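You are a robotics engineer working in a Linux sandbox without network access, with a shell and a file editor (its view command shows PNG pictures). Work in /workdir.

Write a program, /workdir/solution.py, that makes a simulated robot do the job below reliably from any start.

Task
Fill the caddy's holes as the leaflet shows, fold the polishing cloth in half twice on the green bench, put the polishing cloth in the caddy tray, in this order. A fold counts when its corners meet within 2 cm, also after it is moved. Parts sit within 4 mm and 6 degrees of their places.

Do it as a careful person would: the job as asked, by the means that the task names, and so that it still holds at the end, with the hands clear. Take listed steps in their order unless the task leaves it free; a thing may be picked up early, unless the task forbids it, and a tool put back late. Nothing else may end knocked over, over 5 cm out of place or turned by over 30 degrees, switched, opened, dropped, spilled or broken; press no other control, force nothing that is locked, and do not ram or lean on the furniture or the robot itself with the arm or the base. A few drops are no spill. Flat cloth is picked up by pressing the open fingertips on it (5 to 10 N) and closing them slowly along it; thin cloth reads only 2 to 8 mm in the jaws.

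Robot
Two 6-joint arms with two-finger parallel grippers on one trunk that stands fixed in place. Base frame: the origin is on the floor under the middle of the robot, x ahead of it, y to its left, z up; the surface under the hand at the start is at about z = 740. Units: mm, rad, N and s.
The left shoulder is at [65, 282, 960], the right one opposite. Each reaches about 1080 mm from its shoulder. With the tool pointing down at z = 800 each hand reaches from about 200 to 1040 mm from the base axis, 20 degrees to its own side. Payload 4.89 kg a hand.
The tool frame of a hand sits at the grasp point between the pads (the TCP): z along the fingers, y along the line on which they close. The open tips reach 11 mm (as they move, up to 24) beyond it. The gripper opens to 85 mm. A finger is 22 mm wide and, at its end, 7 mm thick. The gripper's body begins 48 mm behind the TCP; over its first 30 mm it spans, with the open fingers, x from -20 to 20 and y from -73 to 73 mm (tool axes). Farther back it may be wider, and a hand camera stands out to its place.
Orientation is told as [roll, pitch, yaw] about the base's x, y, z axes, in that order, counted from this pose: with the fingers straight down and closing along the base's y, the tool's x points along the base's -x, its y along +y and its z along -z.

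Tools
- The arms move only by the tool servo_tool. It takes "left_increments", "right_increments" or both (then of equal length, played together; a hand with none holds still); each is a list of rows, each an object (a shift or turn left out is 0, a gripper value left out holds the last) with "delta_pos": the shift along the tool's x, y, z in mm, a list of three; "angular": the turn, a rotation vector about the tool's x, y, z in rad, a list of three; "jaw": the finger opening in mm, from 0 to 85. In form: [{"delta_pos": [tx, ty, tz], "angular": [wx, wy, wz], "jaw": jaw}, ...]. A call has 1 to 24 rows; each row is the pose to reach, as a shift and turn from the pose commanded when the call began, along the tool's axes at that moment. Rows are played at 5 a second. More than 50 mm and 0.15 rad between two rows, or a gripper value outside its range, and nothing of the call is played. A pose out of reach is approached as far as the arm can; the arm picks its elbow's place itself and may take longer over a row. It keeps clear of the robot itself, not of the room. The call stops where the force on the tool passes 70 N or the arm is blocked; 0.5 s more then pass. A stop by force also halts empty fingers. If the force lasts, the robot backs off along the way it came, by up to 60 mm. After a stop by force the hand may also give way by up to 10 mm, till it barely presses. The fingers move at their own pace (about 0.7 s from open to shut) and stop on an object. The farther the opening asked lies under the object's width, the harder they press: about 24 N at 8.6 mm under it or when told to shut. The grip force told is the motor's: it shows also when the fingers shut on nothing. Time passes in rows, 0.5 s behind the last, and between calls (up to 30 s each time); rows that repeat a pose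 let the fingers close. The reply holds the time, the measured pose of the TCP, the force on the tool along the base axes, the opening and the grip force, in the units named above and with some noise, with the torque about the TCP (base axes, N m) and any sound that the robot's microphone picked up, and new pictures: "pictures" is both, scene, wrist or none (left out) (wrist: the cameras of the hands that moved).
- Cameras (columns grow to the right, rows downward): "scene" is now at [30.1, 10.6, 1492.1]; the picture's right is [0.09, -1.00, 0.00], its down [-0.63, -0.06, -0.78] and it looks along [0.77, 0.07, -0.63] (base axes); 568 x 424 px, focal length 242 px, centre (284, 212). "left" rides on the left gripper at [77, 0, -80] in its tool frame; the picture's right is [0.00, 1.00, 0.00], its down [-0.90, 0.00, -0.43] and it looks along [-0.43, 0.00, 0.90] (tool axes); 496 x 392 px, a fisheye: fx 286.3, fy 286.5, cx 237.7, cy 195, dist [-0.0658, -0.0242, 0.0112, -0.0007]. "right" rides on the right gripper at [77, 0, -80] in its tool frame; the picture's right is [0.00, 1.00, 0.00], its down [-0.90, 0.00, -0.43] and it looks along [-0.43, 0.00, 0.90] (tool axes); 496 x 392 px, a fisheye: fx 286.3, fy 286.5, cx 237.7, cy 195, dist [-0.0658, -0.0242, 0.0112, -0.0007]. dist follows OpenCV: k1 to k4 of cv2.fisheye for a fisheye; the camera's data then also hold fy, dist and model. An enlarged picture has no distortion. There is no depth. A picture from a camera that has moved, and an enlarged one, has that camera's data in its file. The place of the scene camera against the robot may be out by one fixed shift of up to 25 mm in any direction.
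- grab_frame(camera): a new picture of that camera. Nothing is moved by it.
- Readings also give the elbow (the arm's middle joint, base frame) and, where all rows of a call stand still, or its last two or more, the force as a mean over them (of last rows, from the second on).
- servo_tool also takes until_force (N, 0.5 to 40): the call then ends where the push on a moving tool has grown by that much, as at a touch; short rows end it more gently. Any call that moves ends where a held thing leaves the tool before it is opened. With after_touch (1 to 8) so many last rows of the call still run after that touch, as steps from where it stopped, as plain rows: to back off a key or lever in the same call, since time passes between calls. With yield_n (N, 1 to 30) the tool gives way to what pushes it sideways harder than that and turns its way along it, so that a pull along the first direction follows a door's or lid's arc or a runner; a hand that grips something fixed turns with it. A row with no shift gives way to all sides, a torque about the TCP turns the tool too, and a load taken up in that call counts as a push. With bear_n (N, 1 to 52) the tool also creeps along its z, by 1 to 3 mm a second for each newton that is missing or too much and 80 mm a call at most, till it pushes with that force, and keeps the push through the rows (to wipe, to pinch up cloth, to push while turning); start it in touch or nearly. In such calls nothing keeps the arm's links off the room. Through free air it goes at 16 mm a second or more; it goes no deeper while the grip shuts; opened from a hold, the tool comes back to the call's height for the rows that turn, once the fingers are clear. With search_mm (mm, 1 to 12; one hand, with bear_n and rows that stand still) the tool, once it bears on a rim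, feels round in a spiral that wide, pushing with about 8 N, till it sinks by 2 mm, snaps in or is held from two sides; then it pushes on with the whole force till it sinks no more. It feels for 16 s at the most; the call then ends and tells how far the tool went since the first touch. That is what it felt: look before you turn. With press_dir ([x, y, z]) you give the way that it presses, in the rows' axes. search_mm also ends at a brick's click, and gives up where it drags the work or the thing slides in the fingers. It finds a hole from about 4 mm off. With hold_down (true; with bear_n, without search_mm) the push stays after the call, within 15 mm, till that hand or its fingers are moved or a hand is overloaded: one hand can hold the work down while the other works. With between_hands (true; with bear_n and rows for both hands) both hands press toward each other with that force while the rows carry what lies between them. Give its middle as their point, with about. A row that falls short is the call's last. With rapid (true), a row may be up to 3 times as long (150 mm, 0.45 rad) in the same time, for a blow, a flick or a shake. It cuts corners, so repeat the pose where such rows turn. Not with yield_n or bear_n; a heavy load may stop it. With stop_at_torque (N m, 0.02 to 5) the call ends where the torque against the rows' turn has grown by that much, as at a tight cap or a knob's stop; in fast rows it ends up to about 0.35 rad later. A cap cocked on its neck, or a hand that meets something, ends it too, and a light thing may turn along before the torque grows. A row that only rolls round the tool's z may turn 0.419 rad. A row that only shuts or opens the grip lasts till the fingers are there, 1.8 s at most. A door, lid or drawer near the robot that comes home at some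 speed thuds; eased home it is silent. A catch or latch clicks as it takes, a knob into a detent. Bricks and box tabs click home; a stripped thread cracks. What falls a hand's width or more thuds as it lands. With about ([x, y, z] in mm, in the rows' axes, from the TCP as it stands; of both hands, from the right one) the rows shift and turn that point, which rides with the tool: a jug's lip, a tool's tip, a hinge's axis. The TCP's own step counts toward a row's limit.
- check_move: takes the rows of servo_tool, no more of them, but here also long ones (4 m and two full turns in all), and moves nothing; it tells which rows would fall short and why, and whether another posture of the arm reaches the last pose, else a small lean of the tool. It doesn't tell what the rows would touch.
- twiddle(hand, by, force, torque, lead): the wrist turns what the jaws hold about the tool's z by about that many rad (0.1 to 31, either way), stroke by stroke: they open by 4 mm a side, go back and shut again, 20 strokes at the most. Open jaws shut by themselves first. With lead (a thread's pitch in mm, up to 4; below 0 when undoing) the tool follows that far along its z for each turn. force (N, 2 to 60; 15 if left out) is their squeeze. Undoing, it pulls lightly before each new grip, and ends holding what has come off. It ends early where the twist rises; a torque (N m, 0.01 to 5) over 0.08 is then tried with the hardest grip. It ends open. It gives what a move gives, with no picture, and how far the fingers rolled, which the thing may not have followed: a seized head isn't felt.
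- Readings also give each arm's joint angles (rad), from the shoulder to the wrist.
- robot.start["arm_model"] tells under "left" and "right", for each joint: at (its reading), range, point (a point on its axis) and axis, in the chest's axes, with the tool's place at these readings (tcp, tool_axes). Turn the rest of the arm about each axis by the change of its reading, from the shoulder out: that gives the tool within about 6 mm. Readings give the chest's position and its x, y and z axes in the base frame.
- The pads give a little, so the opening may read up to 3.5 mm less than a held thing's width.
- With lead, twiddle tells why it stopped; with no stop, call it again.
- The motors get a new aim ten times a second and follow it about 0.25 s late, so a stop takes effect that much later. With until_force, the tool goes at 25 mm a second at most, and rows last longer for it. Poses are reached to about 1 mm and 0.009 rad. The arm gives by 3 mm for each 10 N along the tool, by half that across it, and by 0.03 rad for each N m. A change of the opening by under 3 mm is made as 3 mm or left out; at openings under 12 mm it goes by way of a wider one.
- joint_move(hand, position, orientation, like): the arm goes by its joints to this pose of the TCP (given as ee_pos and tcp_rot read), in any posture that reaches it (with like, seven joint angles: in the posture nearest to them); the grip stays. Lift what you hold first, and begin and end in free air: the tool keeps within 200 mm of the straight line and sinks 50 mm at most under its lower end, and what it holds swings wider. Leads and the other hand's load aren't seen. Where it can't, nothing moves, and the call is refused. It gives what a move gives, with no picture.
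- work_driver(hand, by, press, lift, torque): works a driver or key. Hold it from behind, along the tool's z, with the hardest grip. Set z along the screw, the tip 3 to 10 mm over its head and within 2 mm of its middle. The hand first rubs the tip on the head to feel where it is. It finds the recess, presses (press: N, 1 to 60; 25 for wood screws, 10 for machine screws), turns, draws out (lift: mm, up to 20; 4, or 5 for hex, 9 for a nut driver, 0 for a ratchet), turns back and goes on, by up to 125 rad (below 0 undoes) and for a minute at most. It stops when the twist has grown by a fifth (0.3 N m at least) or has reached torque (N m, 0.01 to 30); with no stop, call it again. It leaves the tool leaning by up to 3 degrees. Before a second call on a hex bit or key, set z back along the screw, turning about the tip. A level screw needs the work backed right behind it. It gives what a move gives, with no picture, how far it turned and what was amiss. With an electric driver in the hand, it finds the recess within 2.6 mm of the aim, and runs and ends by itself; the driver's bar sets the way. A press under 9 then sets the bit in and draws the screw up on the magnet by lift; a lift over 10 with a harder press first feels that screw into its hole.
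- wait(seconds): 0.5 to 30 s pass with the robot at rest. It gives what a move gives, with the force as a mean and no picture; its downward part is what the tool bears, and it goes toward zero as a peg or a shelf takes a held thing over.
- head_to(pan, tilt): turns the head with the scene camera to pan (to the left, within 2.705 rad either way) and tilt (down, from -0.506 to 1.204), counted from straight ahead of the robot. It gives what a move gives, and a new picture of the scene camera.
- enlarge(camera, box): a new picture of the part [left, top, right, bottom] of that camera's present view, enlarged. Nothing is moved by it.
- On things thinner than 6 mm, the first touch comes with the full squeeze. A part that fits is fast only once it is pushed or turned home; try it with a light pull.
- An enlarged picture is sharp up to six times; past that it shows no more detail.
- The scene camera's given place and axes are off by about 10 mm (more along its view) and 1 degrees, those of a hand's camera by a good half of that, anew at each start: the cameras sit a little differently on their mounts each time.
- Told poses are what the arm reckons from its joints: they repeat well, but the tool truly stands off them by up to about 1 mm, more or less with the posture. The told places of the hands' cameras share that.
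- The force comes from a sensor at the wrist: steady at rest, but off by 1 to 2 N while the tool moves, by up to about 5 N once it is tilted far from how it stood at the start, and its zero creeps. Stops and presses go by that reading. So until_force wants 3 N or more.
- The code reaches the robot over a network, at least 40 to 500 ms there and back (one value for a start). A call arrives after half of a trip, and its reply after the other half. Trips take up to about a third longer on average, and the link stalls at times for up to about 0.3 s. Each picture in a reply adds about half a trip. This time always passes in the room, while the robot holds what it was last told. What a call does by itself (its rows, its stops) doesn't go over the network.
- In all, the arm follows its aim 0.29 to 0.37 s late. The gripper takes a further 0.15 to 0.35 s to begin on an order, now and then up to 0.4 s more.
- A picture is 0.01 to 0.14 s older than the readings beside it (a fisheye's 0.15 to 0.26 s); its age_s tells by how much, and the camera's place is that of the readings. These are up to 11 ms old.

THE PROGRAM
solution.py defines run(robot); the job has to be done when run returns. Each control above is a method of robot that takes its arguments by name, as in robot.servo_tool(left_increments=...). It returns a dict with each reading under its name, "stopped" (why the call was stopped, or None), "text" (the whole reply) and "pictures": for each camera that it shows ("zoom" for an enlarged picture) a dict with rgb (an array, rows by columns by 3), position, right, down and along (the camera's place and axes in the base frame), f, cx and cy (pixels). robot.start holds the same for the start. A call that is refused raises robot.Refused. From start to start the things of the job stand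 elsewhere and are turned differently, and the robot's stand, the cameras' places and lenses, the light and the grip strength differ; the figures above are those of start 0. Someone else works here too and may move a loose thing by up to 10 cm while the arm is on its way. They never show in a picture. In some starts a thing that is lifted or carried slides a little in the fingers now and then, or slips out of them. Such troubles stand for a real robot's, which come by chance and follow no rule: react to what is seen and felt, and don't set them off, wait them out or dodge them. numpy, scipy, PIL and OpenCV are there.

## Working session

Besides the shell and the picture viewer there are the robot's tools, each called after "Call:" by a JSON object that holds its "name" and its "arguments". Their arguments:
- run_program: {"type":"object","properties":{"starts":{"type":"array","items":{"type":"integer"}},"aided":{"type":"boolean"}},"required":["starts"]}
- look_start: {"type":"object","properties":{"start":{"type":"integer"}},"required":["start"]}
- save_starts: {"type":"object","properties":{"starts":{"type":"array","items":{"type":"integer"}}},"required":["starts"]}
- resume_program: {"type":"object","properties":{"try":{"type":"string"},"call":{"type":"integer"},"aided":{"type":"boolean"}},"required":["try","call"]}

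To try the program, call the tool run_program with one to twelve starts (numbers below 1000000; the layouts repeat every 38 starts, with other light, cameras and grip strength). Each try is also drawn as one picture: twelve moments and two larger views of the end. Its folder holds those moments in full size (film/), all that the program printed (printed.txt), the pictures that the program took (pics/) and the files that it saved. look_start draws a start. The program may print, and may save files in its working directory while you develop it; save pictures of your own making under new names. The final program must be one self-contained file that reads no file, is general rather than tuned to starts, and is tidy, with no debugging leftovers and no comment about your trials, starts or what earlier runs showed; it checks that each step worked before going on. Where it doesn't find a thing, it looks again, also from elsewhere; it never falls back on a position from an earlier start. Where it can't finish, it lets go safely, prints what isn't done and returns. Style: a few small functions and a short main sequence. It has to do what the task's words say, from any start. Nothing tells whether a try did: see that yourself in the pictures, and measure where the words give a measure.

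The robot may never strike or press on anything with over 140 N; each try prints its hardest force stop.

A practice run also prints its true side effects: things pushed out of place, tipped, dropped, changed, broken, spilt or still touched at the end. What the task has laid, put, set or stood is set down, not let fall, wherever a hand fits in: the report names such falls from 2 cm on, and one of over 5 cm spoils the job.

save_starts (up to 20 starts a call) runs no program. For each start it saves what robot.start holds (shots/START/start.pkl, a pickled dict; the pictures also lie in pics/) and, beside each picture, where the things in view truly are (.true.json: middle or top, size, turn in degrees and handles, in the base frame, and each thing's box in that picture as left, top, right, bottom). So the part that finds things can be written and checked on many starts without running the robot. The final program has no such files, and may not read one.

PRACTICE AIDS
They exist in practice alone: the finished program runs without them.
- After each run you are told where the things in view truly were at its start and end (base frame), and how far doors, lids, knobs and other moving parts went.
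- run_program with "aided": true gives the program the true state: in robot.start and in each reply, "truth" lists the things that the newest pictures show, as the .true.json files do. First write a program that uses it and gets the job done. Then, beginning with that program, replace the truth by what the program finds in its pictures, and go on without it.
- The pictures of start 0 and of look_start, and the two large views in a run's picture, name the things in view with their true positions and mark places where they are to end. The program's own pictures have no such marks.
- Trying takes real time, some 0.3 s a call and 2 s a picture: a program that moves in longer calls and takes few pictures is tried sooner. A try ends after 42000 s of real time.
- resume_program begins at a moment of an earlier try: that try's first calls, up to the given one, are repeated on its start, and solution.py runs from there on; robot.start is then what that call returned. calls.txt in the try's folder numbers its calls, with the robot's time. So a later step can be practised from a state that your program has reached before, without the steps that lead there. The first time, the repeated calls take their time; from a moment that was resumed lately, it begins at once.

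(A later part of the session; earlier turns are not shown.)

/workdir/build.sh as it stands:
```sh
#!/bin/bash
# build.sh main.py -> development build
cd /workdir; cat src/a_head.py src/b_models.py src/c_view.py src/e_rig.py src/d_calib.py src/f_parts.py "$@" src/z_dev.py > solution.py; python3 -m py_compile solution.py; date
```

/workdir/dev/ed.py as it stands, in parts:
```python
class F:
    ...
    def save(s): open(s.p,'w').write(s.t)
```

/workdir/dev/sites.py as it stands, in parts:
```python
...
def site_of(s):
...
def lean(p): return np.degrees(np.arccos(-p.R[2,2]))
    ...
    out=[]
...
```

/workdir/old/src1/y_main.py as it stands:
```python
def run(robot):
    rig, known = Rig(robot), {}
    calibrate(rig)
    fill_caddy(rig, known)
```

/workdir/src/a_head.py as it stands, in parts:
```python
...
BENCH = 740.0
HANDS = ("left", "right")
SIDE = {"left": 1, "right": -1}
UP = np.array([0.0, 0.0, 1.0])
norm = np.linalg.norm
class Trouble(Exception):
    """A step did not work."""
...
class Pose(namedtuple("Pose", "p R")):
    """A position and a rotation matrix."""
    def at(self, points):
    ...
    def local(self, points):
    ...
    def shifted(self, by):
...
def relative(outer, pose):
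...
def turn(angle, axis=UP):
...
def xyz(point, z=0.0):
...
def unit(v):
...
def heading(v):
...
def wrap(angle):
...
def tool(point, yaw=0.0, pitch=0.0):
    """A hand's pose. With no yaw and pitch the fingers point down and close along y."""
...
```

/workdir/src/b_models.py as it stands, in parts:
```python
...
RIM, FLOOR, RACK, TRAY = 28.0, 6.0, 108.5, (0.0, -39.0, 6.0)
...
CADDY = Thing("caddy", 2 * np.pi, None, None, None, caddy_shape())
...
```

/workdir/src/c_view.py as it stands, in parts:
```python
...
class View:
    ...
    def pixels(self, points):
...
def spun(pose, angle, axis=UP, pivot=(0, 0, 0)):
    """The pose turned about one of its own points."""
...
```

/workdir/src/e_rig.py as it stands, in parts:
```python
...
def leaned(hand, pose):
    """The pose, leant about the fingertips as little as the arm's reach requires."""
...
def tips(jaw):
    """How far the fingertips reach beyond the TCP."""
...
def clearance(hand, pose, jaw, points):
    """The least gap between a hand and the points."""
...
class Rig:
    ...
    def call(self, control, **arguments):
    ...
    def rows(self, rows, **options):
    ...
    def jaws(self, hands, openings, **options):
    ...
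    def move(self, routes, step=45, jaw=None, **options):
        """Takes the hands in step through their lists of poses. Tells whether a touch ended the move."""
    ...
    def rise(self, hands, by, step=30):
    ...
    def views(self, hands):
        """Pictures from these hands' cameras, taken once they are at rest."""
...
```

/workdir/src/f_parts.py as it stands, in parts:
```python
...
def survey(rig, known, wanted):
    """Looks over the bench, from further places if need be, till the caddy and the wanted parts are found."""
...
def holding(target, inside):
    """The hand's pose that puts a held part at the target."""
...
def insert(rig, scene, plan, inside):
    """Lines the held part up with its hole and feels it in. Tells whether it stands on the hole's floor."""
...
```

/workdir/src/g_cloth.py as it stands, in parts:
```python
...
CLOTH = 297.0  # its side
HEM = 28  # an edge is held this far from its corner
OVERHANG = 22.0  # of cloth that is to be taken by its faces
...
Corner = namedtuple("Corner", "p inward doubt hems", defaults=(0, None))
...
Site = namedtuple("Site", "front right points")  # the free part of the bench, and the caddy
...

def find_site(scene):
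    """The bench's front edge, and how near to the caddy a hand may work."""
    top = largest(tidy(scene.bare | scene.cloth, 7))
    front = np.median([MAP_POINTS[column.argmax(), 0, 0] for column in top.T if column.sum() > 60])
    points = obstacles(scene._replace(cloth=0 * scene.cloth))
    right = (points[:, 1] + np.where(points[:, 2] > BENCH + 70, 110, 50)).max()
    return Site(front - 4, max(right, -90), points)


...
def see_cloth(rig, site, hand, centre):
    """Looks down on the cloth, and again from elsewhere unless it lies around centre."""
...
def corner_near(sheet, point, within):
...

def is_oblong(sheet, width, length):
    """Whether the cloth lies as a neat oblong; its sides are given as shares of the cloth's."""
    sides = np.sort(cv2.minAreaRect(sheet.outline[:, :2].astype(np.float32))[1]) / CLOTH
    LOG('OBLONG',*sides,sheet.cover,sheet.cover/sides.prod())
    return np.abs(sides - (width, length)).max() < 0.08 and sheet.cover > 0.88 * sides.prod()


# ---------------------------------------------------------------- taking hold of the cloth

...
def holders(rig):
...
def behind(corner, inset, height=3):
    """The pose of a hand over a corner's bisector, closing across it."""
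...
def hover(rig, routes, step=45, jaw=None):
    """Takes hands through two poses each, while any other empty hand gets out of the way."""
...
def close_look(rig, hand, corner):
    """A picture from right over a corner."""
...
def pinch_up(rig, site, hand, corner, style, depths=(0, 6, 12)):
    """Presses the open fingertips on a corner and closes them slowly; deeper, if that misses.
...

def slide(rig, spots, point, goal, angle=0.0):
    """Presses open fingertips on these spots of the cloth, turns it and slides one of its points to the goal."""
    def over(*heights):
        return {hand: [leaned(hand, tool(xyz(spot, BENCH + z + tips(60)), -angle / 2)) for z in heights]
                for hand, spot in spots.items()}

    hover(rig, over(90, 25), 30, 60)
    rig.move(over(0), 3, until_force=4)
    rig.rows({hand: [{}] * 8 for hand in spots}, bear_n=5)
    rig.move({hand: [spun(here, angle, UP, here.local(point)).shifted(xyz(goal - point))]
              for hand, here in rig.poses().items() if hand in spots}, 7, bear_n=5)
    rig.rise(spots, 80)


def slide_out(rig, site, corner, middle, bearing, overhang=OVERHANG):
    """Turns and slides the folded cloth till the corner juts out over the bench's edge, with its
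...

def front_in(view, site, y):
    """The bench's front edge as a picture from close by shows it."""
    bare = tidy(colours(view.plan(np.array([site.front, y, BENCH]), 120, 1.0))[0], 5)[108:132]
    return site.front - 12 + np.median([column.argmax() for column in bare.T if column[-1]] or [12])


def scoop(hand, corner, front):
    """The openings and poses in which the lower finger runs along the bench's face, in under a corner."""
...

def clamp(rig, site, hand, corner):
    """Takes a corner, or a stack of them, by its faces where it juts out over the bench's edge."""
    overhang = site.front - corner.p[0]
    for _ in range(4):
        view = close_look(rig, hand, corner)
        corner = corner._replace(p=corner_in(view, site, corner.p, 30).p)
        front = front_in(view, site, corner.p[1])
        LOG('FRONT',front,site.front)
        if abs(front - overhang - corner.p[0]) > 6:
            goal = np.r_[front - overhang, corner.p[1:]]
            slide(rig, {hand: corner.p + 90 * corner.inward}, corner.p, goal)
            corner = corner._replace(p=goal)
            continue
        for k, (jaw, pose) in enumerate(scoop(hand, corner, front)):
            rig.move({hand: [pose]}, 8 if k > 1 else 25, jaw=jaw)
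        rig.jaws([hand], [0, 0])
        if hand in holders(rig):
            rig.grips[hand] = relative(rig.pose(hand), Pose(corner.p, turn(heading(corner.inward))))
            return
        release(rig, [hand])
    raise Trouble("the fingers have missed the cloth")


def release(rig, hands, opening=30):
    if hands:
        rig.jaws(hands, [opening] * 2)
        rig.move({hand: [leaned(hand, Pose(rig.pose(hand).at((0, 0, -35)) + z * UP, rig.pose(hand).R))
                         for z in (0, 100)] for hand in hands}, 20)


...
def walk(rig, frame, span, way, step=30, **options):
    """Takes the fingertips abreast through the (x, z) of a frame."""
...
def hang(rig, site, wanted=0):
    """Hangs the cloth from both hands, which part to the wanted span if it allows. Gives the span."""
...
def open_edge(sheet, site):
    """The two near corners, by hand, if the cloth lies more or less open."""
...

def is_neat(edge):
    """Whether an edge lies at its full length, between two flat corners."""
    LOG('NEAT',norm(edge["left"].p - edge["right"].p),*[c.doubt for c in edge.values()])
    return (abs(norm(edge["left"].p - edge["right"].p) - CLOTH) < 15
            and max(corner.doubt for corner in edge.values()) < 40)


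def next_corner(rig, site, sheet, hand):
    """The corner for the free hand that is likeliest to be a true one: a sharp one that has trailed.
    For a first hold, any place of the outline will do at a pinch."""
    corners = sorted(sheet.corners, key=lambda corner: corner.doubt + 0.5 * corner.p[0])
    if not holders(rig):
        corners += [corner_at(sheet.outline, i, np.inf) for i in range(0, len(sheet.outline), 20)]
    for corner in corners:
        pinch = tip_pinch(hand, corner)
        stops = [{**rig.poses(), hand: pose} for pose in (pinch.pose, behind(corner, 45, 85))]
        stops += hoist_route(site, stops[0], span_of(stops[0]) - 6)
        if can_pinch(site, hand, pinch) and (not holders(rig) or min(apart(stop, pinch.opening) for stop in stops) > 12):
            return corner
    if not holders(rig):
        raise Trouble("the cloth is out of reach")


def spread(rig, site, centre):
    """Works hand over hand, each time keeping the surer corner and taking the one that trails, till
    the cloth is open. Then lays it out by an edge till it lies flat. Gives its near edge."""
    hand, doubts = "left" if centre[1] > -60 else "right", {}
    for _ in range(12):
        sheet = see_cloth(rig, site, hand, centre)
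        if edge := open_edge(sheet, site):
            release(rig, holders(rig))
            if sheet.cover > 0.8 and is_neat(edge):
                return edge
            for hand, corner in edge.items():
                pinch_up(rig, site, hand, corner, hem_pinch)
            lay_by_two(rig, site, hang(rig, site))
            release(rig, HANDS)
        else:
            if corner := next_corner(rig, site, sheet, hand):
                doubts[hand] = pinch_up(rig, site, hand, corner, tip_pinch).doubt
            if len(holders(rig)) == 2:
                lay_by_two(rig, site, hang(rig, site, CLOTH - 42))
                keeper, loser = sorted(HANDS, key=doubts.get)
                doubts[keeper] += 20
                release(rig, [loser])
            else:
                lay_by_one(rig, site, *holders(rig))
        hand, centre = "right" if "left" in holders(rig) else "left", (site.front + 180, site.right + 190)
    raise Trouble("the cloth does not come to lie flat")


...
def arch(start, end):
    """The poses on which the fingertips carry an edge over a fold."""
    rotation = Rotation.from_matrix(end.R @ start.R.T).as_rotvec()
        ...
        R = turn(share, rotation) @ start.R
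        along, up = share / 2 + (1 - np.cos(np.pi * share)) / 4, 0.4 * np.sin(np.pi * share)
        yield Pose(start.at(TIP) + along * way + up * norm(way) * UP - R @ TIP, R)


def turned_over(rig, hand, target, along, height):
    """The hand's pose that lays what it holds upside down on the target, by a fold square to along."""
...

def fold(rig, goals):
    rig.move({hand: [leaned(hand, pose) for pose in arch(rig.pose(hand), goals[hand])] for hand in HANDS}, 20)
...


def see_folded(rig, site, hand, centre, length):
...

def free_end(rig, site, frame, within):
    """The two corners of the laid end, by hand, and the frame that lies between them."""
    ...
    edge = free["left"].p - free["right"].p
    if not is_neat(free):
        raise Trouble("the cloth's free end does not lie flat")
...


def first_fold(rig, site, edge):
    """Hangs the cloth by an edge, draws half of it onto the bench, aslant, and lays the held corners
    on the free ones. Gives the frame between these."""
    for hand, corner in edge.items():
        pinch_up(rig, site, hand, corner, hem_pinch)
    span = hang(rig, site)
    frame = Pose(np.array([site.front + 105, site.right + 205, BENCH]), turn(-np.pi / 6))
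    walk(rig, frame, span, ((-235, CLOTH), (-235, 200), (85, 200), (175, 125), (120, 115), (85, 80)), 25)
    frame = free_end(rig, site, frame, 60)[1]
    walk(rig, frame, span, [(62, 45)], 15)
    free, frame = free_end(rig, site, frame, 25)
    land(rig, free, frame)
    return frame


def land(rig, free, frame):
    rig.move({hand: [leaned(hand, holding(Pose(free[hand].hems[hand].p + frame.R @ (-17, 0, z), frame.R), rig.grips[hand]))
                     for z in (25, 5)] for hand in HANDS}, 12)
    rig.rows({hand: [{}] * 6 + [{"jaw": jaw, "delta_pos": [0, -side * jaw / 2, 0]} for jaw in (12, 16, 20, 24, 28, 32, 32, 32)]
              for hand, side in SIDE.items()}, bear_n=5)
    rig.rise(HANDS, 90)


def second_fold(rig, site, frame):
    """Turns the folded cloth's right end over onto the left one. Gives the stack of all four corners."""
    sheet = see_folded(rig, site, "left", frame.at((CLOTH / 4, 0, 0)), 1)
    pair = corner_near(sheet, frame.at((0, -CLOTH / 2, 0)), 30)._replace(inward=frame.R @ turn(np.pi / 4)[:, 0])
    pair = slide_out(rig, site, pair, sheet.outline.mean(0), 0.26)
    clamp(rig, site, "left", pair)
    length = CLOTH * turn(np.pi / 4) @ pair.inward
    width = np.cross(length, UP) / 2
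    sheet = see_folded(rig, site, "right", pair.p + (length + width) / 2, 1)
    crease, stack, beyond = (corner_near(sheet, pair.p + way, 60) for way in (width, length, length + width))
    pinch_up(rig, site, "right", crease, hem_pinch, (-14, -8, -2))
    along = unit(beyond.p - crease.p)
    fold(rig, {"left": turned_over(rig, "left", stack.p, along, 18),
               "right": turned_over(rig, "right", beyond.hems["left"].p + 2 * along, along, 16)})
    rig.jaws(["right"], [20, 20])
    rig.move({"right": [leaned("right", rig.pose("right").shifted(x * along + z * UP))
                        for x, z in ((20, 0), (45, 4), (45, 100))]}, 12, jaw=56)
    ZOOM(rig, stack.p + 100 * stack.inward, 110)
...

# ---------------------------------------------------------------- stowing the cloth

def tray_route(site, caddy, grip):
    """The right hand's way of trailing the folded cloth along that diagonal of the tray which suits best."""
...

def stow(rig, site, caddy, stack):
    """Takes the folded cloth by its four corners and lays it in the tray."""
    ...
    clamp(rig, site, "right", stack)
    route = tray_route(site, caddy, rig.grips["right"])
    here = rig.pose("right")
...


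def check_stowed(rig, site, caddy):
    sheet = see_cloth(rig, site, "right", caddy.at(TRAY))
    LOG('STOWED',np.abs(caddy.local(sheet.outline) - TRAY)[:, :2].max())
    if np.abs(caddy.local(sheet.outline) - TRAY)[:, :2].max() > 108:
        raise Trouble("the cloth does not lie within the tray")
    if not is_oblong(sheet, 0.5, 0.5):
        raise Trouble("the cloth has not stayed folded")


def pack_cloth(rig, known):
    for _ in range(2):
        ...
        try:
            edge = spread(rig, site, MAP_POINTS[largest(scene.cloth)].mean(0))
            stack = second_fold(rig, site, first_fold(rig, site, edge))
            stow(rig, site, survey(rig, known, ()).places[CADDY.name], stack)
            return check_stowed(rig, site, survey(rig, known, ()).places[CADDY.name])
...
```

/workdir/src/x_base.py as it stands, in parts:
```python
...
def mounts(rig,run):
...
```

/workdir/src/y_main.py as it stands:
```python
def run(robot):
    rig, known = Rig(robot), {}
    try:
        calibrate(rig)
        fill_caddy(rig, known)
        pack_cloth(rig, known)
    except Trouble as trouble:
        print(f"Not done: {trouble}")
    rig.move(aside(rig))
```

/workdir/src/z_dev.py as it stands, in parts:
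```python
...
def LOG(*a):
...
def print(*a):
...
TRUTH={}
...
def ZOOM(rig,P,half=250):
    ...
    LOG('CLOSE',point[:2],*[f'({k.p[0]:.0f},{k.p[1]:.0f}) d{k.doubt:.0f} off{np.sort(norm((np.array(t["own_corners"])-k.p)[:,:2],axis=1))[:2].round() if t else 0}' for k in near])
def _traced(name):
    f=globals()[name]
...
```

```bash
cd /workdir && python3 - <<'EOF'
import sys;sys.path.insert(0,'dev');from ed import F
f=F('g_cloth.py')
f.rep("HEM = 28","HEM = 20")
f.rep('''def find_site(scene):''','''def margins(points):
    """How far work on the cloth keeps from these points of the caddy and its parts."""
    return np.where(points[:, 2] > BENCH + 70, 110, 50)


def find_site(scene):''')
f.rep('''    right = (points[:, 1] + np.where(points[:, 2] > BENCH + 70, 110, 50)).max()
    return Site(front - 4, max(right, -90), points)''','''    return Site(front - 4, max((points[:, 1] + margins(points)).max(), -90), points)''')
f.span('def is_oblong(','# ---------------------------------------------------------------- taking hold','''def see_folded(rig, site, hand, frame, length):
    """Checks that the cloth lies as a neat oblong, half of its side along the frame's x and this share of it
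    along y. Gives the sheet, and the frame at the oblong's corner."""
    sheet = see_cloth(rig, site, hand, frame.at((CLOTH / 4, length * CLOTH / 2, 0)))
    angle = np.radians(cv2.minAreaRect(sheet.outline[:, :2].astype(np.float32))[2])
    R = frame.R @ turn(wrap(4 * (angle - heading(frame.R[:, 0]))) / 4)
    sides = np.ptp(sheet.outline @ R, axis=0)[:2] / CLOTH
    LOG('OBLONG',*sides,sheet.cover,sheet.cover/sides.prod(),*(sides*CLOTH))
    if np.abs(sides - (0.5, length)).max() > 0.08 or sheet.cover < 0.88 * sides.prod():
        raise Trouble("the cloth does not lie neatly folded")
    return sheet, Pose(R @ (sheet.outline @ R).min(0), R)


def corner_of(frame):
    return Corner(frame.p, unit(frame.R @ (1, 1, 0)))


''')
f.span('def slide(rig','def front_in(','''def slide_out(rig, site, frame, length, goal):
    """Presses open fingertips on the folded cloth, and turns and slides it till its frame is at the goal."""
    for _ in range(4):
        sheet, frame = see_folded(rig, site, "left", frame, length)
        angle = wrap(heading(goal.R[:, 0] @ frame.R) - 1) + 1
        if (np.abs([*(goal.p - frame.p)[:2], angle]) < (5, 20, 0.15)).all():
            return frame
        high, low, down = (leaned("left", tool(xyz(sheet.outline.mean(0), BENCH + z + tips(60)), -angle / 2))
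                           for z in (90, 25, 0))
        rig.move({"left": [high, low]}, 30, 60)
        rig.move({"left": [down]}, 3, until_force=4)
        rig.rows({"left": [{}] * 8}, bear_n=5)
        here = rig.pose("left")
        rig.move({"left": [spun(here, angle, UP, here.local(frame.p)).shifted(xyz(goal.p - frame.p))]}, 7, bear_n=5)
        rig.rise(["left"], 80)
        frame = goal
    raise Trouble("the cloth does not slide to the bench's edge")


''')
f.span('def clamp(','def release(','''def clamp(rig, site, hand, corner):
    """Takes a stack of corners by its faces where it juts out over the bench's edge."""
    front = front_in(close_look(rig, hand, corner), site, corner.p[1])
    for k, (jaw, pose) in enumerate(scoop(hand, corner, front)):
        rig.move({hand: [pose]}, 8 if k > 1 else 25, jaw=jaw)
        if k in (2, 3): TIPS(rig, hand)
    rig.jaws([hand], [0, 0])
    TIPS(rig, hand)
    if hand not in holders(rig):
        raise Trouble("the fingers have missed the cloth")
    rig.grips[hand] = relative(rig.pose(hand), Pose(corner.p, turn(heading(corner.inward))))


''')
f.span('def is_neat(','def next_corner(','''def is_neat(edge, within):
    """Whether an edge lies at its full length, between two flat corners."""
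    LOG('NEAT',norm(edge["left"].p - edge["right"].p),*[c.doubt for c in edge.values()])
    return (abs(norm(edge["left"].p - edge["right"].p) - CLOTH) < within
            and max(corner.doubt for corner in edge.values()) < 40)


''')
f.rep('''    hand, doubts = "left" if centre[1] > -60 else "right", {}
    for _ in range(12):
        sheet = see_cloth(rig, site, hand, centre)
        if edge := open_edge(sheet, site):
            release(rig, holders(rig))
            if sheet.cover > 0.8 and is_neat(edge):
                return edge
            for hand''','''    hand, doubts, lays = "left" if centre[1] > -60 else "right", {}, 0
    for _ in range(16):
        sheet = see_cloth(rig, site, hand, centre)
        if edge := open_edge(sheet, site):
            release(rig, holders(rig))
            if sheet.cover > 0.75 and is_neat(edge, 14):
                return edge
        lays = lays + 1 if edge and lays < 2 else 0  # a tuck that outlasts two of these has to be hung out
        if lays:
            for hand''')
f.rep('''share / 2 + (1 - np.cos(np.pi * share)) / 4, 0.4 * np.sin(np.pi * share)''','''share / 2 + (1 - np.cos(np.pi * share)) / 4, 0.43 * np.sin(np.pi * share ** 0.9)''')
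f.span('def fold(rig','def free_end(','')
f.rep("if not is_neat(free):","if not is_neat(free, 20):")
f.span('def first_fold(','# ---------------------------------------------------------------- stowing','''def first_fold(rig, site, edge):
    """Hangs the cloth by an edge, draws half of it onto the bench, aslant, and lays the held corners on the
    free ones; the fingers smooth their rucks out as they open. Gives the frame at the right pair of corners."""
    for hand, corner in edge.items():
        pinch_up(rig, site, hand, corner, hem_pinch)
    span = hang(rig, site)
    frame = Pose(np.array([site.front + 105, site.right + 205, BENCH]), turn(-np.pi / 6))
    walk(rig, frame, span, ((-235, CLOTH), (-235, 200), (85, 200), (175, 125), (120, 115), (85, 80)), 25)
    frame = free_end(rig, site, frame, 60)[1]
    walk(rig, frame, span, [(62, 45)], 15)
    free, frame = free_end(rig, site, frame, 25)
    rig.move({hand: [leaned(hand, holding(Pose(free[hand].p + frame.R @ (-13, side * (3 - HEM), z), frame.R),
                                          rig.grips[hand])) for z in (25, 5)] for hand, side in SIDE.items()}, 12)
    rig.rows({hand: [{}] * 6 + [{"jaw": jaw, "delta_pos": [0, -side * jaw / 2, 0]} for jaw in (*range(12, 33, 4), 32, 32)]
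              for hand, side in SIDE.items()}, bear_n=5)
    rig.rise(HANDS, 90)
    return Pose(free["right"].p, frame.R)


def berth(site):
    """The frame at the bench's edge, as far to the right as the caddy allows, from which to fold again."""
    for y in range(10, 400, 10):
        frame = Pose(np.array([site.front - OVERHANG, y, BENCH]), turn(-np.pi / 6))
        rim = frame.at([(x, along, 0) for x in (0, CLOTH / 2 + 10) for along in range(-10, 300, 20)])
        if (norm(rim[:, None, :2] - site.points[:, :2], axis=2) > margins(site.points)).all():
            break
    return frame


def second_fold(rig, site, frame):
    """Turns the folded cloth's right end over onto the left one. Gives the frame at the stack of corners."""
    PEER(rig, site, frame, 1)
    frame = slide_out(rig, site, frame, 1, berth(site))
    clamp(rig, site, "left", corner_of(frame))
    sheet, frame = see_folded(rig, site, "right", frame, 1)
    along, length = frame.R[:, 1], frame.local(sheet.outline)[:, 1].max()
    crease, beyond = (corner_near(sheet, frame.at((CLOTH / 2, y, 0)), 40) for y in (0, length))
    pinch_up(rig, site, "right", crease, hem_pinch, (-14, -12, -9))
    goals = {"left": turned_over(rig, "left", frame.at((9, length - 3, 0)), along, 18),
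             "right": turned_over(rig, "right", beyond.hems["left"].p + 4 * along, along, 16)}
    rig.move({hand: [leaned(hand, pose) for pose in arch(rig.pose(hand), goals[hand])] for hand in HANDS}, 20)
    ZOOM(rig, frame.at((70, 230, 0)), 110)
    rig.jaws(["right"], [20, 20])
    rig.move({"right": [leaned("right", goals["right"].shifted(x * along + z * UP))
                        for x, z in ((25, 2), (25, 40), (0, 200))]}, 15, jaw=50)
    ZOOM(rig, frame.at((70, 230, 0)), 110)
    release(rig, ["left"], 15)
    ZOOM(rig, frame.at((70, 230, 0)), 110)
    return Pose(frame.at((0, length, 0)), frame.R @ turn(-np.pi / 2))


''')
f.span('def stow(','    route = tray_route(','''def stow(rig, site, caddy, frame):
    """Takes the folded cloth by its four corners and lays it in the tray."""
    PEER(rig, site, frame, 0.5)
    goal = Pose(np.array([site.front - OVERHANG - 6, site.right + 100, BENCH]), turn(-0.94))
    stack = corner_of(slide_out(rig, site, frame, 0.5, goal))
    clamp(rig, site, "right", stack)
''')
f.span('def check_stowed(','def pack_cloth(','''def check_stowed(rig, site, caddy):
    sheet = see_folded(rig, site, "right", Pose(caddy.at(TRAY - xyz((CLOTH, CLOTH)) / 4), caddy.R), 0.5)[0]
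    LOG('STOWED',np.abs(caddy.local(sheet.outline) - TRAY)[:, :2].max())
    if np.abs(caddy.local(sheet.outline) - TRAY)[:, :2].max() > 108:
        raise Trouble("the cloth does not lie within the tray")


''')
f.rep('''            stack = second_fold(rig, site, first_fold(rig, site, edge))
            stow(rig, site, survey(rig, known, ()).places[CADDY.name], stack)''','''            frame = second_fold(rig, site, first_fold(rig, site, edge))
            stow(rig, site, survey(rig, known, ()).places[CADDY.name], frame)''')
f.save()
F('z_dev.py').rep('def _traced(','''def TIPS(rig,h):
    im=rig.call('enlarge',camera=h,box=[128,150,348,315])['pictures']['zoom']['rgb']
    cv2.imwrite(f'my_{rig.robot.n:04d}t.jpg',im[...,::-1])
def PEER(rig,site,frame,length):
    sheet,frame=see_folded(rig,site,'left',frame,length)
    cs={'left':frame} if length<1 else {'right':frame,'left':Pose(frame.at((0,frame.local(sheet.outline)[:,1].max(),0)),frame.R@turn(-np.pi/2))}
    hover(rig,{h:[leaned(h,behind(corner_of(c),-55,z)) for z in (120,35)] for h,c in cs.items()},jaw=85)
    for (h,c),v in zip(cs.items(),rig.views(list(cs))):
        u,w=v.pixels(c.at((20,20,0)))
        pic=rig.call('enlarge',camera=h,box=[int(max(0,u-100)),int(max(0,w-75)),int(min(496,u+100)),int(min(392,w+75))])['pictures']['zoom']
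        cv2.imwrite(f'my_{rig.robot.n:04d}p.jpg',pic['rgb'][...,::-1])
        _pickle.dump((pic,v.picture,rig.mounts[h],tuple(c),length,h,TRUTH.get('polishing cloth')),open(f'peer_{rig.robot.n:04d}.pkl','wb'))
def _traced(''').save()
EOF
python3 - <<'EOF'
import sys;sys.path.insert(0,'/workdir/dev')
from sites import *
for s in range(38):
    site,caddy,left=site_of(s);f=berth(site)
    p=leaned('right',tool(f.at((128,290,40)),np.pi/3+np.pi/2));q=tool(f.at((128,7,25)),np.pi/3+np.pi/2)
    if f.p[1]>10: print(s,round(site.right+100),f.p[1],round(lean(p)),round(clearance('right',q,30,site.points)),end=' | ')
EOF
./build.sh src/g_cloth.py src/y_main.py
```

```text
2 200 70.0 15 42 | 10 236 120.0 24 61 | 12 205 180.0 52 49 | 13 143 20.0 7 61 | 18 124 20.0 7 32 | 20 123 70.0 26 38 | 25 74 40.0 19 52 | 28 79 20.0 7 61 | 30 54 40.0 19 71 | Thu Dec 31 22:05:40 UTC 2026
```

Call:
{"name": "run_program", "arguments": {"starts": [1,2,3,4,6,7,9,11,13,14,15,16], "aided": true}}

```text
start 1: the program ran to its end; ended at 1364 s after 559 calls; force stops 0; side effects: none; picture: runs/067_start1/film.png
truly, at the start (base frame, mm): polishing caddy middle [732.0, -385.0, 754.0], turned -54.0 degrees; shellac bottle middle [827.0, -121.0, 798.0], turned 151.0 degrees; oil dropper middle [768.0, 4.0, 791.0], turned 133.0 degrees; beeswax jar middle [903.0, 161.0, 767.0], turned -93.0 degrees; cork block middle [791.0, 176.0, 762.0], turned 156.0 degrees; polishing cloth middle [660.0, 210.0, 758.0], its own corners [[662.0, 303.0, 741.0], [723.0, 209.0, 743.0], [606.0, 122.0, 741.0], [660.0, 145.0, 785.0]], 19% lying open; green bench top [878.0, -20.0, 740.0], turned -90.0 degrees; caddy tray top [700.0, -408.0, 746.0], turned -54.0 degrees
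truly, at the end (base frame, mm): polishing caddy middle [732.0, -385.0, 754.0], turned -54.0 degrees; shellac bottle middle [775.0, -258.0, 804.0], turned 142.0 degrees; oil dropper middle [802.0, -298.0, 797.0], turned 79.0 degrees; beeswax jar middle [834.0, -341.0, 773.0], turned -162.0 degrees; cork block middle [869.0, -390.0, 768.0], turned 125.0 degrees; polishing cloth middle [722.0, 104.0, 745.0], its own corners [[804.0, -18.0, 765.0], [771.0, 215.0, 757.0], [624.0, 232.0, 749.0], [587.0, -11.0, 751.0]], 65% lying open; green bench top [878.0, -20.0, 740.0], turned -90.0 degrees; caddy tray top [700.0, -408.0, 746.0], turned -54.0 degrees
real 3566

start 2: the program ran to its end; ended at 521 s after 228 calls; force stops 0; side effects: none; picture: runs/067_start2/film.png
truly, at the start (base frame, mm): polishing caddy middle [760.0, -164.0, 754.0], turned -46.0 degrees; shellac bottle middle [839.0, 551.0, 798.0], turned -118.0 degrees; oil dropper middle [864.0, 89.0, 791.0], turned -152.0 degrees; beeswax jar middle [898.0, 196.0, 767.0], turned -154.0 degrees; cork block middle [792.0, 146.0, 762.0], turned 151.0 degrees; polishing cloth middle [640.0, 328.0, 761.0], its own corners [[613.0, 417.0, 741.0], [692.0, 344.0, 742.0], [605.0, 221.0, 741.0], [631.0, 257.0, 765.0]], 17% lying open; green bench top [878.0, 80.0, 740.0], turned -90.0 degrees; caddy tray top [732.0, -191.0, 746.0], turned -46.0 degrees
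truly, at the end (base frame, mm): polishing caddy middle [759.0, -164.0, 754.0], turned -46.0 degrees; shellac bottle middle [782.0, -32.0, 804.0], turned -150.0 degrees; oil dropper middle [814.0, -66.0, 797.0], turned -167.0 degrees; beeswax jar middle [852.0, -106.0, 773.0], turned -171.0 degrees; cork block middle [895.0, -149.0, 768.0], turned 134.0 degrees; polishing cloth middle [737.0, -205.0, 751.0], its own corners [[750.0, -113.0, 754.0], [740.0, -109.0, 754.0], [726.0, -93.0, 747.0], [763.0, -133.0, 749.0]], 28% lying open; green bench top [878.0, 80.0, 740.0], turned -90.0 degrees; caddy tray top [731.0, -191.0, 746.0], turned -46.0 degrees
real 1112

start 3: the program ran to its end; ended at 616 s after 250 calls; force stops 0; side effects: none; picture: runs/067_start3/film.png
truly, at the start (base frame, mm): polishing caddy middle [728.0, -328.0, 754.0], turned -149.0 degrees; shellac bottle middle [854.0, 124.0, 798.0], turned 82.0 degrees; oil dropper middle [798.0, -10.0, 791.0], turned -31.0 degrees; beeswax jar middle [727.0, -91.0, 767.0], turned 75.0 degrees; cork block middle [832.0, 266.0, 762.0], turned 55.0 degrees; polishing cloth middle [646.0, 165.0, 756.0], its own corners [[605.0, 254.0, 741.0], [695.0, 188.0, 741.0], [619.0, 59.0, 741.0], [621.0, 78.0, 747.0]], 20% lying open; green bench top [878.0, -20.0, 740.0], turned -90.0 degrees; caddy tray top [709.0, -294.0, 746.0], turned -149.0 degrees
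truly, at the end (base frame, mm): polishing caddy middle [730.0, -326.0, 754.0], turned -151.0 degrees; shellac bottle middle [853.0, -381.0, 804.0], turned 31.0 degrees; oil dropper middle [811.0, -406.0, 797.0], turned -31.0 degrees; beeswax jar middle [761.0, -432.0, 773.0], turned 14.0 degrees; cork block middle [711.0, -462.0, 768.0], turned 30.0 degrees; polishing cloth middle [743.0, 72.0, 742.0], its own corners [[825.0, -71.0, 747.0], [818.0, 181.0, 742.0], [605.0, 214.0, 751.0], [609.0, -74.0, 742.0]], 82% lying open; green bench top [878.0, -20.0, 740.0], turned -90.0 degrees; caddy tray top [711.0, -292.0, 746.0], turned -151.0 degrees
real 1494

start 4: the program ran to its end; ended at 566 s after 241 calls; force stops 0; side effects: none; picture: runs/067_start4/film.png
truly, at the start (base frame, mm): polishing caddy middle [757.0, -415.0, 754.0], turned 34.0 degrees; shellac bottle middle [810.0, -44.0, 798.0], turned 24.0 degrees; oil dropper middle [928.0, -30.0, 791.0], turned 136.0 degrees; beeswax jar middle [866.0, 222.0, 767.0], turned -143.0 degrees; cork block middle [815.0, 43.0, 762.0], turned -20.0 degrees; polishing cloth middle [634.0, 184.0, 758.0], its own corners [[593.0, 288.0, 741.0], [673.0, 198.0, 740.0], [579.0, 105.0, 741.0], [643.0, 103.0, 771.0]], 19% lying open; green bench top [878.0, -20.0, 740.0], turned -90.0 degrees; caddy tray top [779.0, -448.0, 746.0], turned 34.0 degrees
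truly, at the end (base frame, mm): polishing caddy middle [755.0, -415.0, 754.0], turned 33.0 degrees; shellac bottle middle [630.0, -367.0, 804.0], turned -3.0 degrees; oil dropper middle [671.0, -341.0, 797.0], turned -71.0 degrees; beeswax jar middle [717.0, -309.0, 773.0], turned 161.0 degrees; cork block middle [766.0, -278.0, 768.0], turned 33.0 degrees; polishing cloth middle [776.0, -449.0, 752.0], its own corners [[681.0, -419.0, 756.0], [699.0, -407.0, 750.0], [698.0, -434.0, 750.0], [686.0, -418.0, 755.0]], 25% lying open; green bench top [878.0, -20.0, 740.0], turned -90.0 degrees; caddy tray top [776.0, -448.0, 746.0], turned 33.0 degrees
real 1167

start 6: the program ran to its end; ended at 648 s after 279 calls; force stops 0; side effects: none; picture: runs/067_start6/film.png
truly, at the start (base frame, mm): polishing caddy middle [736.0, -304.0, 754.0], turned -68.0 degrees; shellac bottle middle [687.0, 294.0, 798.0], turned 48.0 degrees; oil dropper middle [812.0, -75.0, 791.0], turned 28.0 degrees; beeswax jar middle [905.0, 169.0, 767.0], turned -59.0 degrees; cork block middle [791.0, 4.0, 762.0], turned -143.0 degrees; polishing cloth middle [615.0, 138.0, 759.0], its own corners [[590.0, 236.0, 741.0], [662.0, 181.0, 744.0], [576.0, 34.0, 741.0], [648.0, 73.0, 758.0]], 20% lying open; green bench top [878.0, -120.0, 740.0], turned -90.0 degrees; caddy tray top [699.0, -318.0, 746.0], turned -68.0 degrees
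truly, at the end (base frame, mm): polishing caddy middle [736.0, -304.0, 754.0], turned -68.0 degrees; shellac bottle middle [808.0, -190.0, 804.0], turned 10.0 degrees; oil dropper middle [826.0, -235.0, 797.0], turned -85.0 degrees; beeswax jar middle [844.0, -285.0, 773.0], turned -112.0 degrees; cork block middle [868.0, -340.0, 768.0], turned 112.0 degrees; polishing cloth middle [695.0, -319.0, 749.0], its own corners [[735.0, -229.0, 757.0], [735.0, -233.0, 753.0], [732.0, -233.0, 749.0], [731.0, -229.0, 749.0]], 26% lying open; green bench top [878.0, -120.0, 740.0], turned -90.0 degrees; caddy tray top [700.0, -318.0, 746.0], turned -68.0 degrees
real 1531

start 7: the program ran to its end; ended at 829 s after 317 calls; force stops 0; side effects: none; picture: runs/067_start7/film.png
truly, at the start (base frame, mm): polishing caddy middle [759.0, -244.0, 754.0], turned -88.0 degrees; shellac bottle middle [819.0, 472.0, 798.0], turned 89.0 degrees; oil dropper middle [811.0, -82.0, 791.0], turned -52.0 degrees; beeswax jar middle [752.0, 273.0, 767.0], turned 167.0 degrees; cork block middle [826.0, 194.0, 762.0], turned -76.0 degrees; polishing cloth middle [643.0, 232.0, 759.0], its own corners [[590.0, 311.0, 741.0], [674.0, 248.0, 743.0], [598.0, 126.0, 741.0], [687.0, 162.0, 767.0]], 17% lying open; green bench top [878.0, 30.0, 740.0], turned -90.0 degrees; caddy tray top [720.0, -246.0, 746.0], turned -88.0 degrees
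truly, at the end (base frame, mm): polishing caddy middle [759.0, -244.0, 754.0], turned -90.0 degrees; shellac bottle middle [866.0, -163.0, 804.0], turned 27.0 degrees; oil dropper middle [868.0, -213.0, 797.0], turned 9.0 degrees; beeswax jar middle [867.0, -266.0, 773.0], turned -175.0 degrees; cork block middle [868.0, -326.0, 768.0], turned 91.0 degrees; polishing cloth middle [720.0, -248.0, 750.0], its own corners [[656.0, -175.0, 750.0], [652.0, -178.0, 750.0], [656.0, -171.0, 747.0], [672.0, -181.0, 750.0]], 26% lying open; green bench top [878.0, 30.0, 740.0], turned -90.0 degrees; caddy tray top [720.0, -244.0, 746.0], turned -90.0 degrees
real 1839

start 9: the program ran to its end; ended at 1179 s after 455 calls; force stops 0; side effects: none; picture: runs/067_start9/film.png
truly, at the start (base frame, mm): polishing caddy middle [835.0, -493.0, 754.0], turned 74.0 degrees; shellac bottle middle [897.0, -123.0, 798.0], turned -85.0 degrees; oil dropper middle [799.0, -267.0, 791.0], turned -96.0 degrees; beeswax jar middle [861.0, 126.0, 767.0], turned 18.0 degrees; cork block middle [970.0, -8.0, 762.0], turned 44.0 degrees; polishing cloth middle [662.0, 30.0, 757.0], its own corners [[623.0, 131.0, 741.0], [706.0, 81.0, 742.0], [625.0, -75.0, 741.0], [620.0, -77.0, 741.0]], 28% lying open; caddy tray top [872.0, -504.0, 746.0], turned 74.0 degrees
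truly, at the end (base frame, mm): polishing caddy middle [832.0, -494.0, 754.0], turned 74.0 degrees; shellac bottle middle [706.0, -540.0, 804.0], turned -116.0 degrees; oil dropper middle [720.0, -494.0, 797.0], turned 170.0 degrees; beeswax jar middle [733.0, -440.0, 773.0], turned -31.0 degrees; cork block middle [751.0, -384.0, 768.0], turned 74.0 degrees; polishing cloth middle [640.0, -53.0, 758.0], its own corners [[735.0, 40.0, 751.0], [685.0, -22.0, 745.0], [562.0, -154.0, 747.0], [644.0, -29.0, 741.0]], 25% lying open; green bench top [928.0, -120.0, 740.0], turned -90.0 degrees; caddy tray top [869.0, -505.0, 746.0], turned 74.0 degrees
real 3158

start 11: the program ran to its end; ended at 1291 s after 498 calls; force stops 0; side effects: none; picture: runs/067_start11/film.png
truly, at the start (base frame, mm): polishing caddy middle [796.0, -263.0, 754.0], turned 82.0 degrees; shellac bottle middle [790.0, 194.0, 798.0], turned -120.0 degrees; oil dropper middle [685.0, -47.0, 791.0], turned -140.0 degrees; beeswax jar middle [877.0, -41.0, 767.0], turned -114.0 degrees; cork block middle [902.0, 344.0, 762.0], turned 93.0 degrees; polishing cloth middle [653.0, 227.0, 757.0], its own corners [[639.0, 335.0, 741.0], [710.0, 241.0, 743.0], [632.0, 116.0, 741.0], [662.0, 146.0, 762.0]], 20% lying open; green bench top [878.0, -20.0, 740.0], turned -90.0 degrees; caddy tray top [835.0, -268.0, 746.0], turned 82.0 degrees
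truly, at the end (base frame, mm): polishing caddy middle [793.0, -265.0, 754.0], turned 81.0 degrees; shellac bottle middle [674.0, -326.0, 804.0], turned -161.0 degrees; oil dropper middle [680.0, -278.0, 797.0], turned -89.0 degrees; beeswax jar middle [691.0, -224.0, 773.0], turned -92.0 degrees; cork block middle [698.0, -167.0, 768.0], turned -99.0 degrees; polishing cloth middle [742.0, 103.0, 749.0], its own corners [[645.0, 147.0, 741.0], [775.0, -64.0, 741.0], [609.0, 90.0, 742.0], [689.0, 241.0, 741.0]], 47% lying open; green bench top [878.0, -20.0, 740.0], turned -90.0 degrees; caddy tray top [832.0, -271.0, 746.0], turned 81.0 degrees
real 3575

start 13: the program ran to its end; ended at 952 s after 404 calls; force stops 0; side effects: none; picture: runs/067_start13/film.png
truly, at the start (base frame, mm): polishing caddy middle [748.0, -189.0, 754.0], turned 132.0 degrees; shellac bottle middle [877.0, 179.0, 798.0], turned 40.0 degrees; oil dropper middle [965.0, 218.0, 791.0], turned 133.0 degrees; beeswax jar middle [703.0, 410.0, 767.0], turned 91.0 degrees; cork block middle [895.0, 268.0, 762.0], turned -11.0 degrees; polishing cloth middle [619.0, 186.0, 755.0], its own corners [[584.0, 304.0, 741.0], [661.0, 225.0, 742.0], [622.0, 45.0, 741.0], [608.0, 105.0, 762.0]], 24% lying open; green bench top [878.0, -20.0, 740.0], turned -90.0 degrees; caddy tray top [777.0, -163.0, 746.0], turned 132.0 degrees
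truly, at the end (base frame, mm): polishing caddy middle [747.0, -191.0, 754.0], turned 131.0 degrees; shellac bottle middle [717.0, -321.0, 804.0], turned -10.0 degrees; oil dropper middle [685.0, -284.0, 797.0], turned 84.0 degrees; beeswax jar middle [650.0, -243.0, 773.0], turned 49.0 degrees; cork block middle [611.0, -198.0, 768.0], turned -49.0 degrees; polishing cloth middle [765.0, -172.0, 753.0], its own corners [[786.0, -99.0, 748.0], [776.0, -79.0, 747.0], [777.0, -71.0, 755.0], [782.0, -72.0, 750.0]], 26% lying open; green bench top [878.0, -20.0, 740.0], turned -90.0 degrees; caddy tray top [776.0, -165.0, 746.0], turned 131.0 degrees
real 2333

start 14: the program ran to its end; ended at 851 s after 366 calls; force stops 0; side effects: none; picture: runs/067_start14/film.png
truly, at the start (base frame, mm): polishing caddy middle [823.0, -288.0, 754.0], turned -126.0 degrees; shellac bottle middle [844.0, 43.0, 798.0], turned -90.0 degrees; oil dropper middle [745.0, -7.0, 791.0], turned 153.0 degrees; beeswax jar middle [842.0, 176.0, 767.0], turned -139.0 degrees; cork block middle [944.0, 366.0, 762.0], turned -63.0 degrees; polishing cloth middle [717.0, 276.0, 757.0], its own corners [[722.0, 374.0, 741.0], [770.0, 291.0, 742.0], [653.0, 176.0, 741.0], [668.0, 196.0, 757.0]], 20% lying open; green bench top [928.0, 80.0, 740.0], turned -90.0 degrees; caddy tray top [791.0, -265.0, 746.0], turned -126.0 degrees
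truly, at the end (base frame, mm): polishing caddy middle [823.0, -286.0, 754.0], turned -128.0 degrees; shellac bottle middle [957.0, -290.0, 804.0], turned -114.0 degrees; oil dropper middle [927.0, -328.0, 797.0], turned 172.0 degrees; beeswax jar middle [895.0, -372.0, 773.0], turned -162.0 degrees; cork block middle [857.0, -418.0, 768.0], turned -128.0 degrees; polishing cloth middle [788.0, -268.0, 752.0], its own corners [[781.0, -162.0, 751.0], [788.0, -178.0, 747.0], [804.0, -210.0, 756.0], [781.0, -180.0, 747.0]], 27% lying open; green bench top [928.0, 80.0, 740.0], turned -90.0 degrees; caddy tray top [792.0, -262.0, 746.0], turned -128.0 degrees
real 2261

start 15: the program ran to its end; ended at 1080 s after 425 calls; force stops 0; side effects: none; picture: runs/067_start15/film.png
truly, at the start (base frame, mm): polishing caddy middle [807.0, -352.0, 754.0], turned 70.0 degrees; shellac bottle middle [911.0, 206.0, 798.0], turned -69.0 degrees; oil dropper middle [751.0, -8.0, 791.0], turned -144.0 degrees; beeswax jar middle [822.0, 262.0, 767.0], turned 44.0 degrees; cork block middle [835.0, 400.0, 762.0], turned -22.0 degrees; polishing cloth middle [645.0, 188.0, 758.0], its own corners [[625.0, 279.0, 741.0], [702.0, 223.0, 742.0], [613.0, 92.0, 741.0], [574.0, 132.0, 709.0]], 23% lying open; green bench top [928.0, -70.0, 740.0], turned -90.0 degrees; caddy tray top [843.0, -365.0, 746.0], turned 70.0 degrees
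truly, at the end (base frame, mm): polishing caddy middle [804.0, -352.0, 754.0], turned 70.0 degrees; shellac bottle middle [676.0, -390.0, 804.0], turned -118.0 degrees; oil dropper middle [691.0, -344.0, 797.0], turned -104.0 degrees; beeswax jar middle [710.0, -292.0, 773.0], turned -21.0 degrees; cork block middle [731.0, -237.0, 768.0], turned 70.0 degrees; polishing cloth middle [796.0, 61.0, 743.0], its own corners [[656.0, -85.0, 741.0], [871.0, -62.0, 745.0], [888.0, 192.0, 775.0], [674.0, 204.0, 741.0]], 83% lying open; green bench top [928.0, -70.0, 740.0], turned -90.0 degrees; caddy tray top [841.0, -365.0, 746.0], turned 70.0 degrees
real 2898

start 16: the program ran to its end; ended at 811 s after 330 calls; force stops 0; side effects: none; picture: runs/067_start16/film.png
truly, at the start (base frame, mm): polishing caddy middle [789.0, -386.0, 754.0], turned -110.0 degrees; shellac bottle middle [847.0, -80.0, 798.0], turned -2.0 degrees; oil dropper middle [783.0, -180.0, 791.0], turned 67.0 degrees; beeswax jar middle [990.0, 134.0, 767.0], turned 23.0 degrees; cork block middle [843.0, 168.0, 762.0], turned 100.0 degrees; polishing cloth middle [741.0, 147.0, 758.0], its own corners [[694.0, 250.0, 741.0], [788.0, 184.0, 743.0], [724.0, 36.0, 751.0], [709.0, 40.0, 741.0]], 28% lying open; green bench top [928.0, -70.0, 740.0], turned -90.0 degrees; caddy tray top [752.0, -372.0, 746.0], turned -110.0 degrees
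truly, at the end (base frame, mm): polishing caddy middle [789.0, -386.0, 754.0], turned -110.0 degrees; shellac bottle middle [918.0, -349.0, 804.0], turned -22.0 degrees; oil dropper middle [901.0, -394.0, 797.0], turned 107.0 degrees; beeswax jar middle [882.0, -446.0, 773.0], turned 16.0 degrees; cork block middle [862.0, -501.0, 768.0], turned 69.0 degrees; polishing cloth middle [752.0, -377.0, 751.0], its own corners [[699.0, -299.0, 754.0], [703.0, -307.0, 754.0], [710.0, -284.0, 753.0], [719.0, -285.0, 755.0]], 26% lying open; green bench top [928.0, -70.0, 740.0], turned -90.0 degrees; caddy tray top [752.0, -372.0, 746.0], turned -110.0 degrees
real 1923
```

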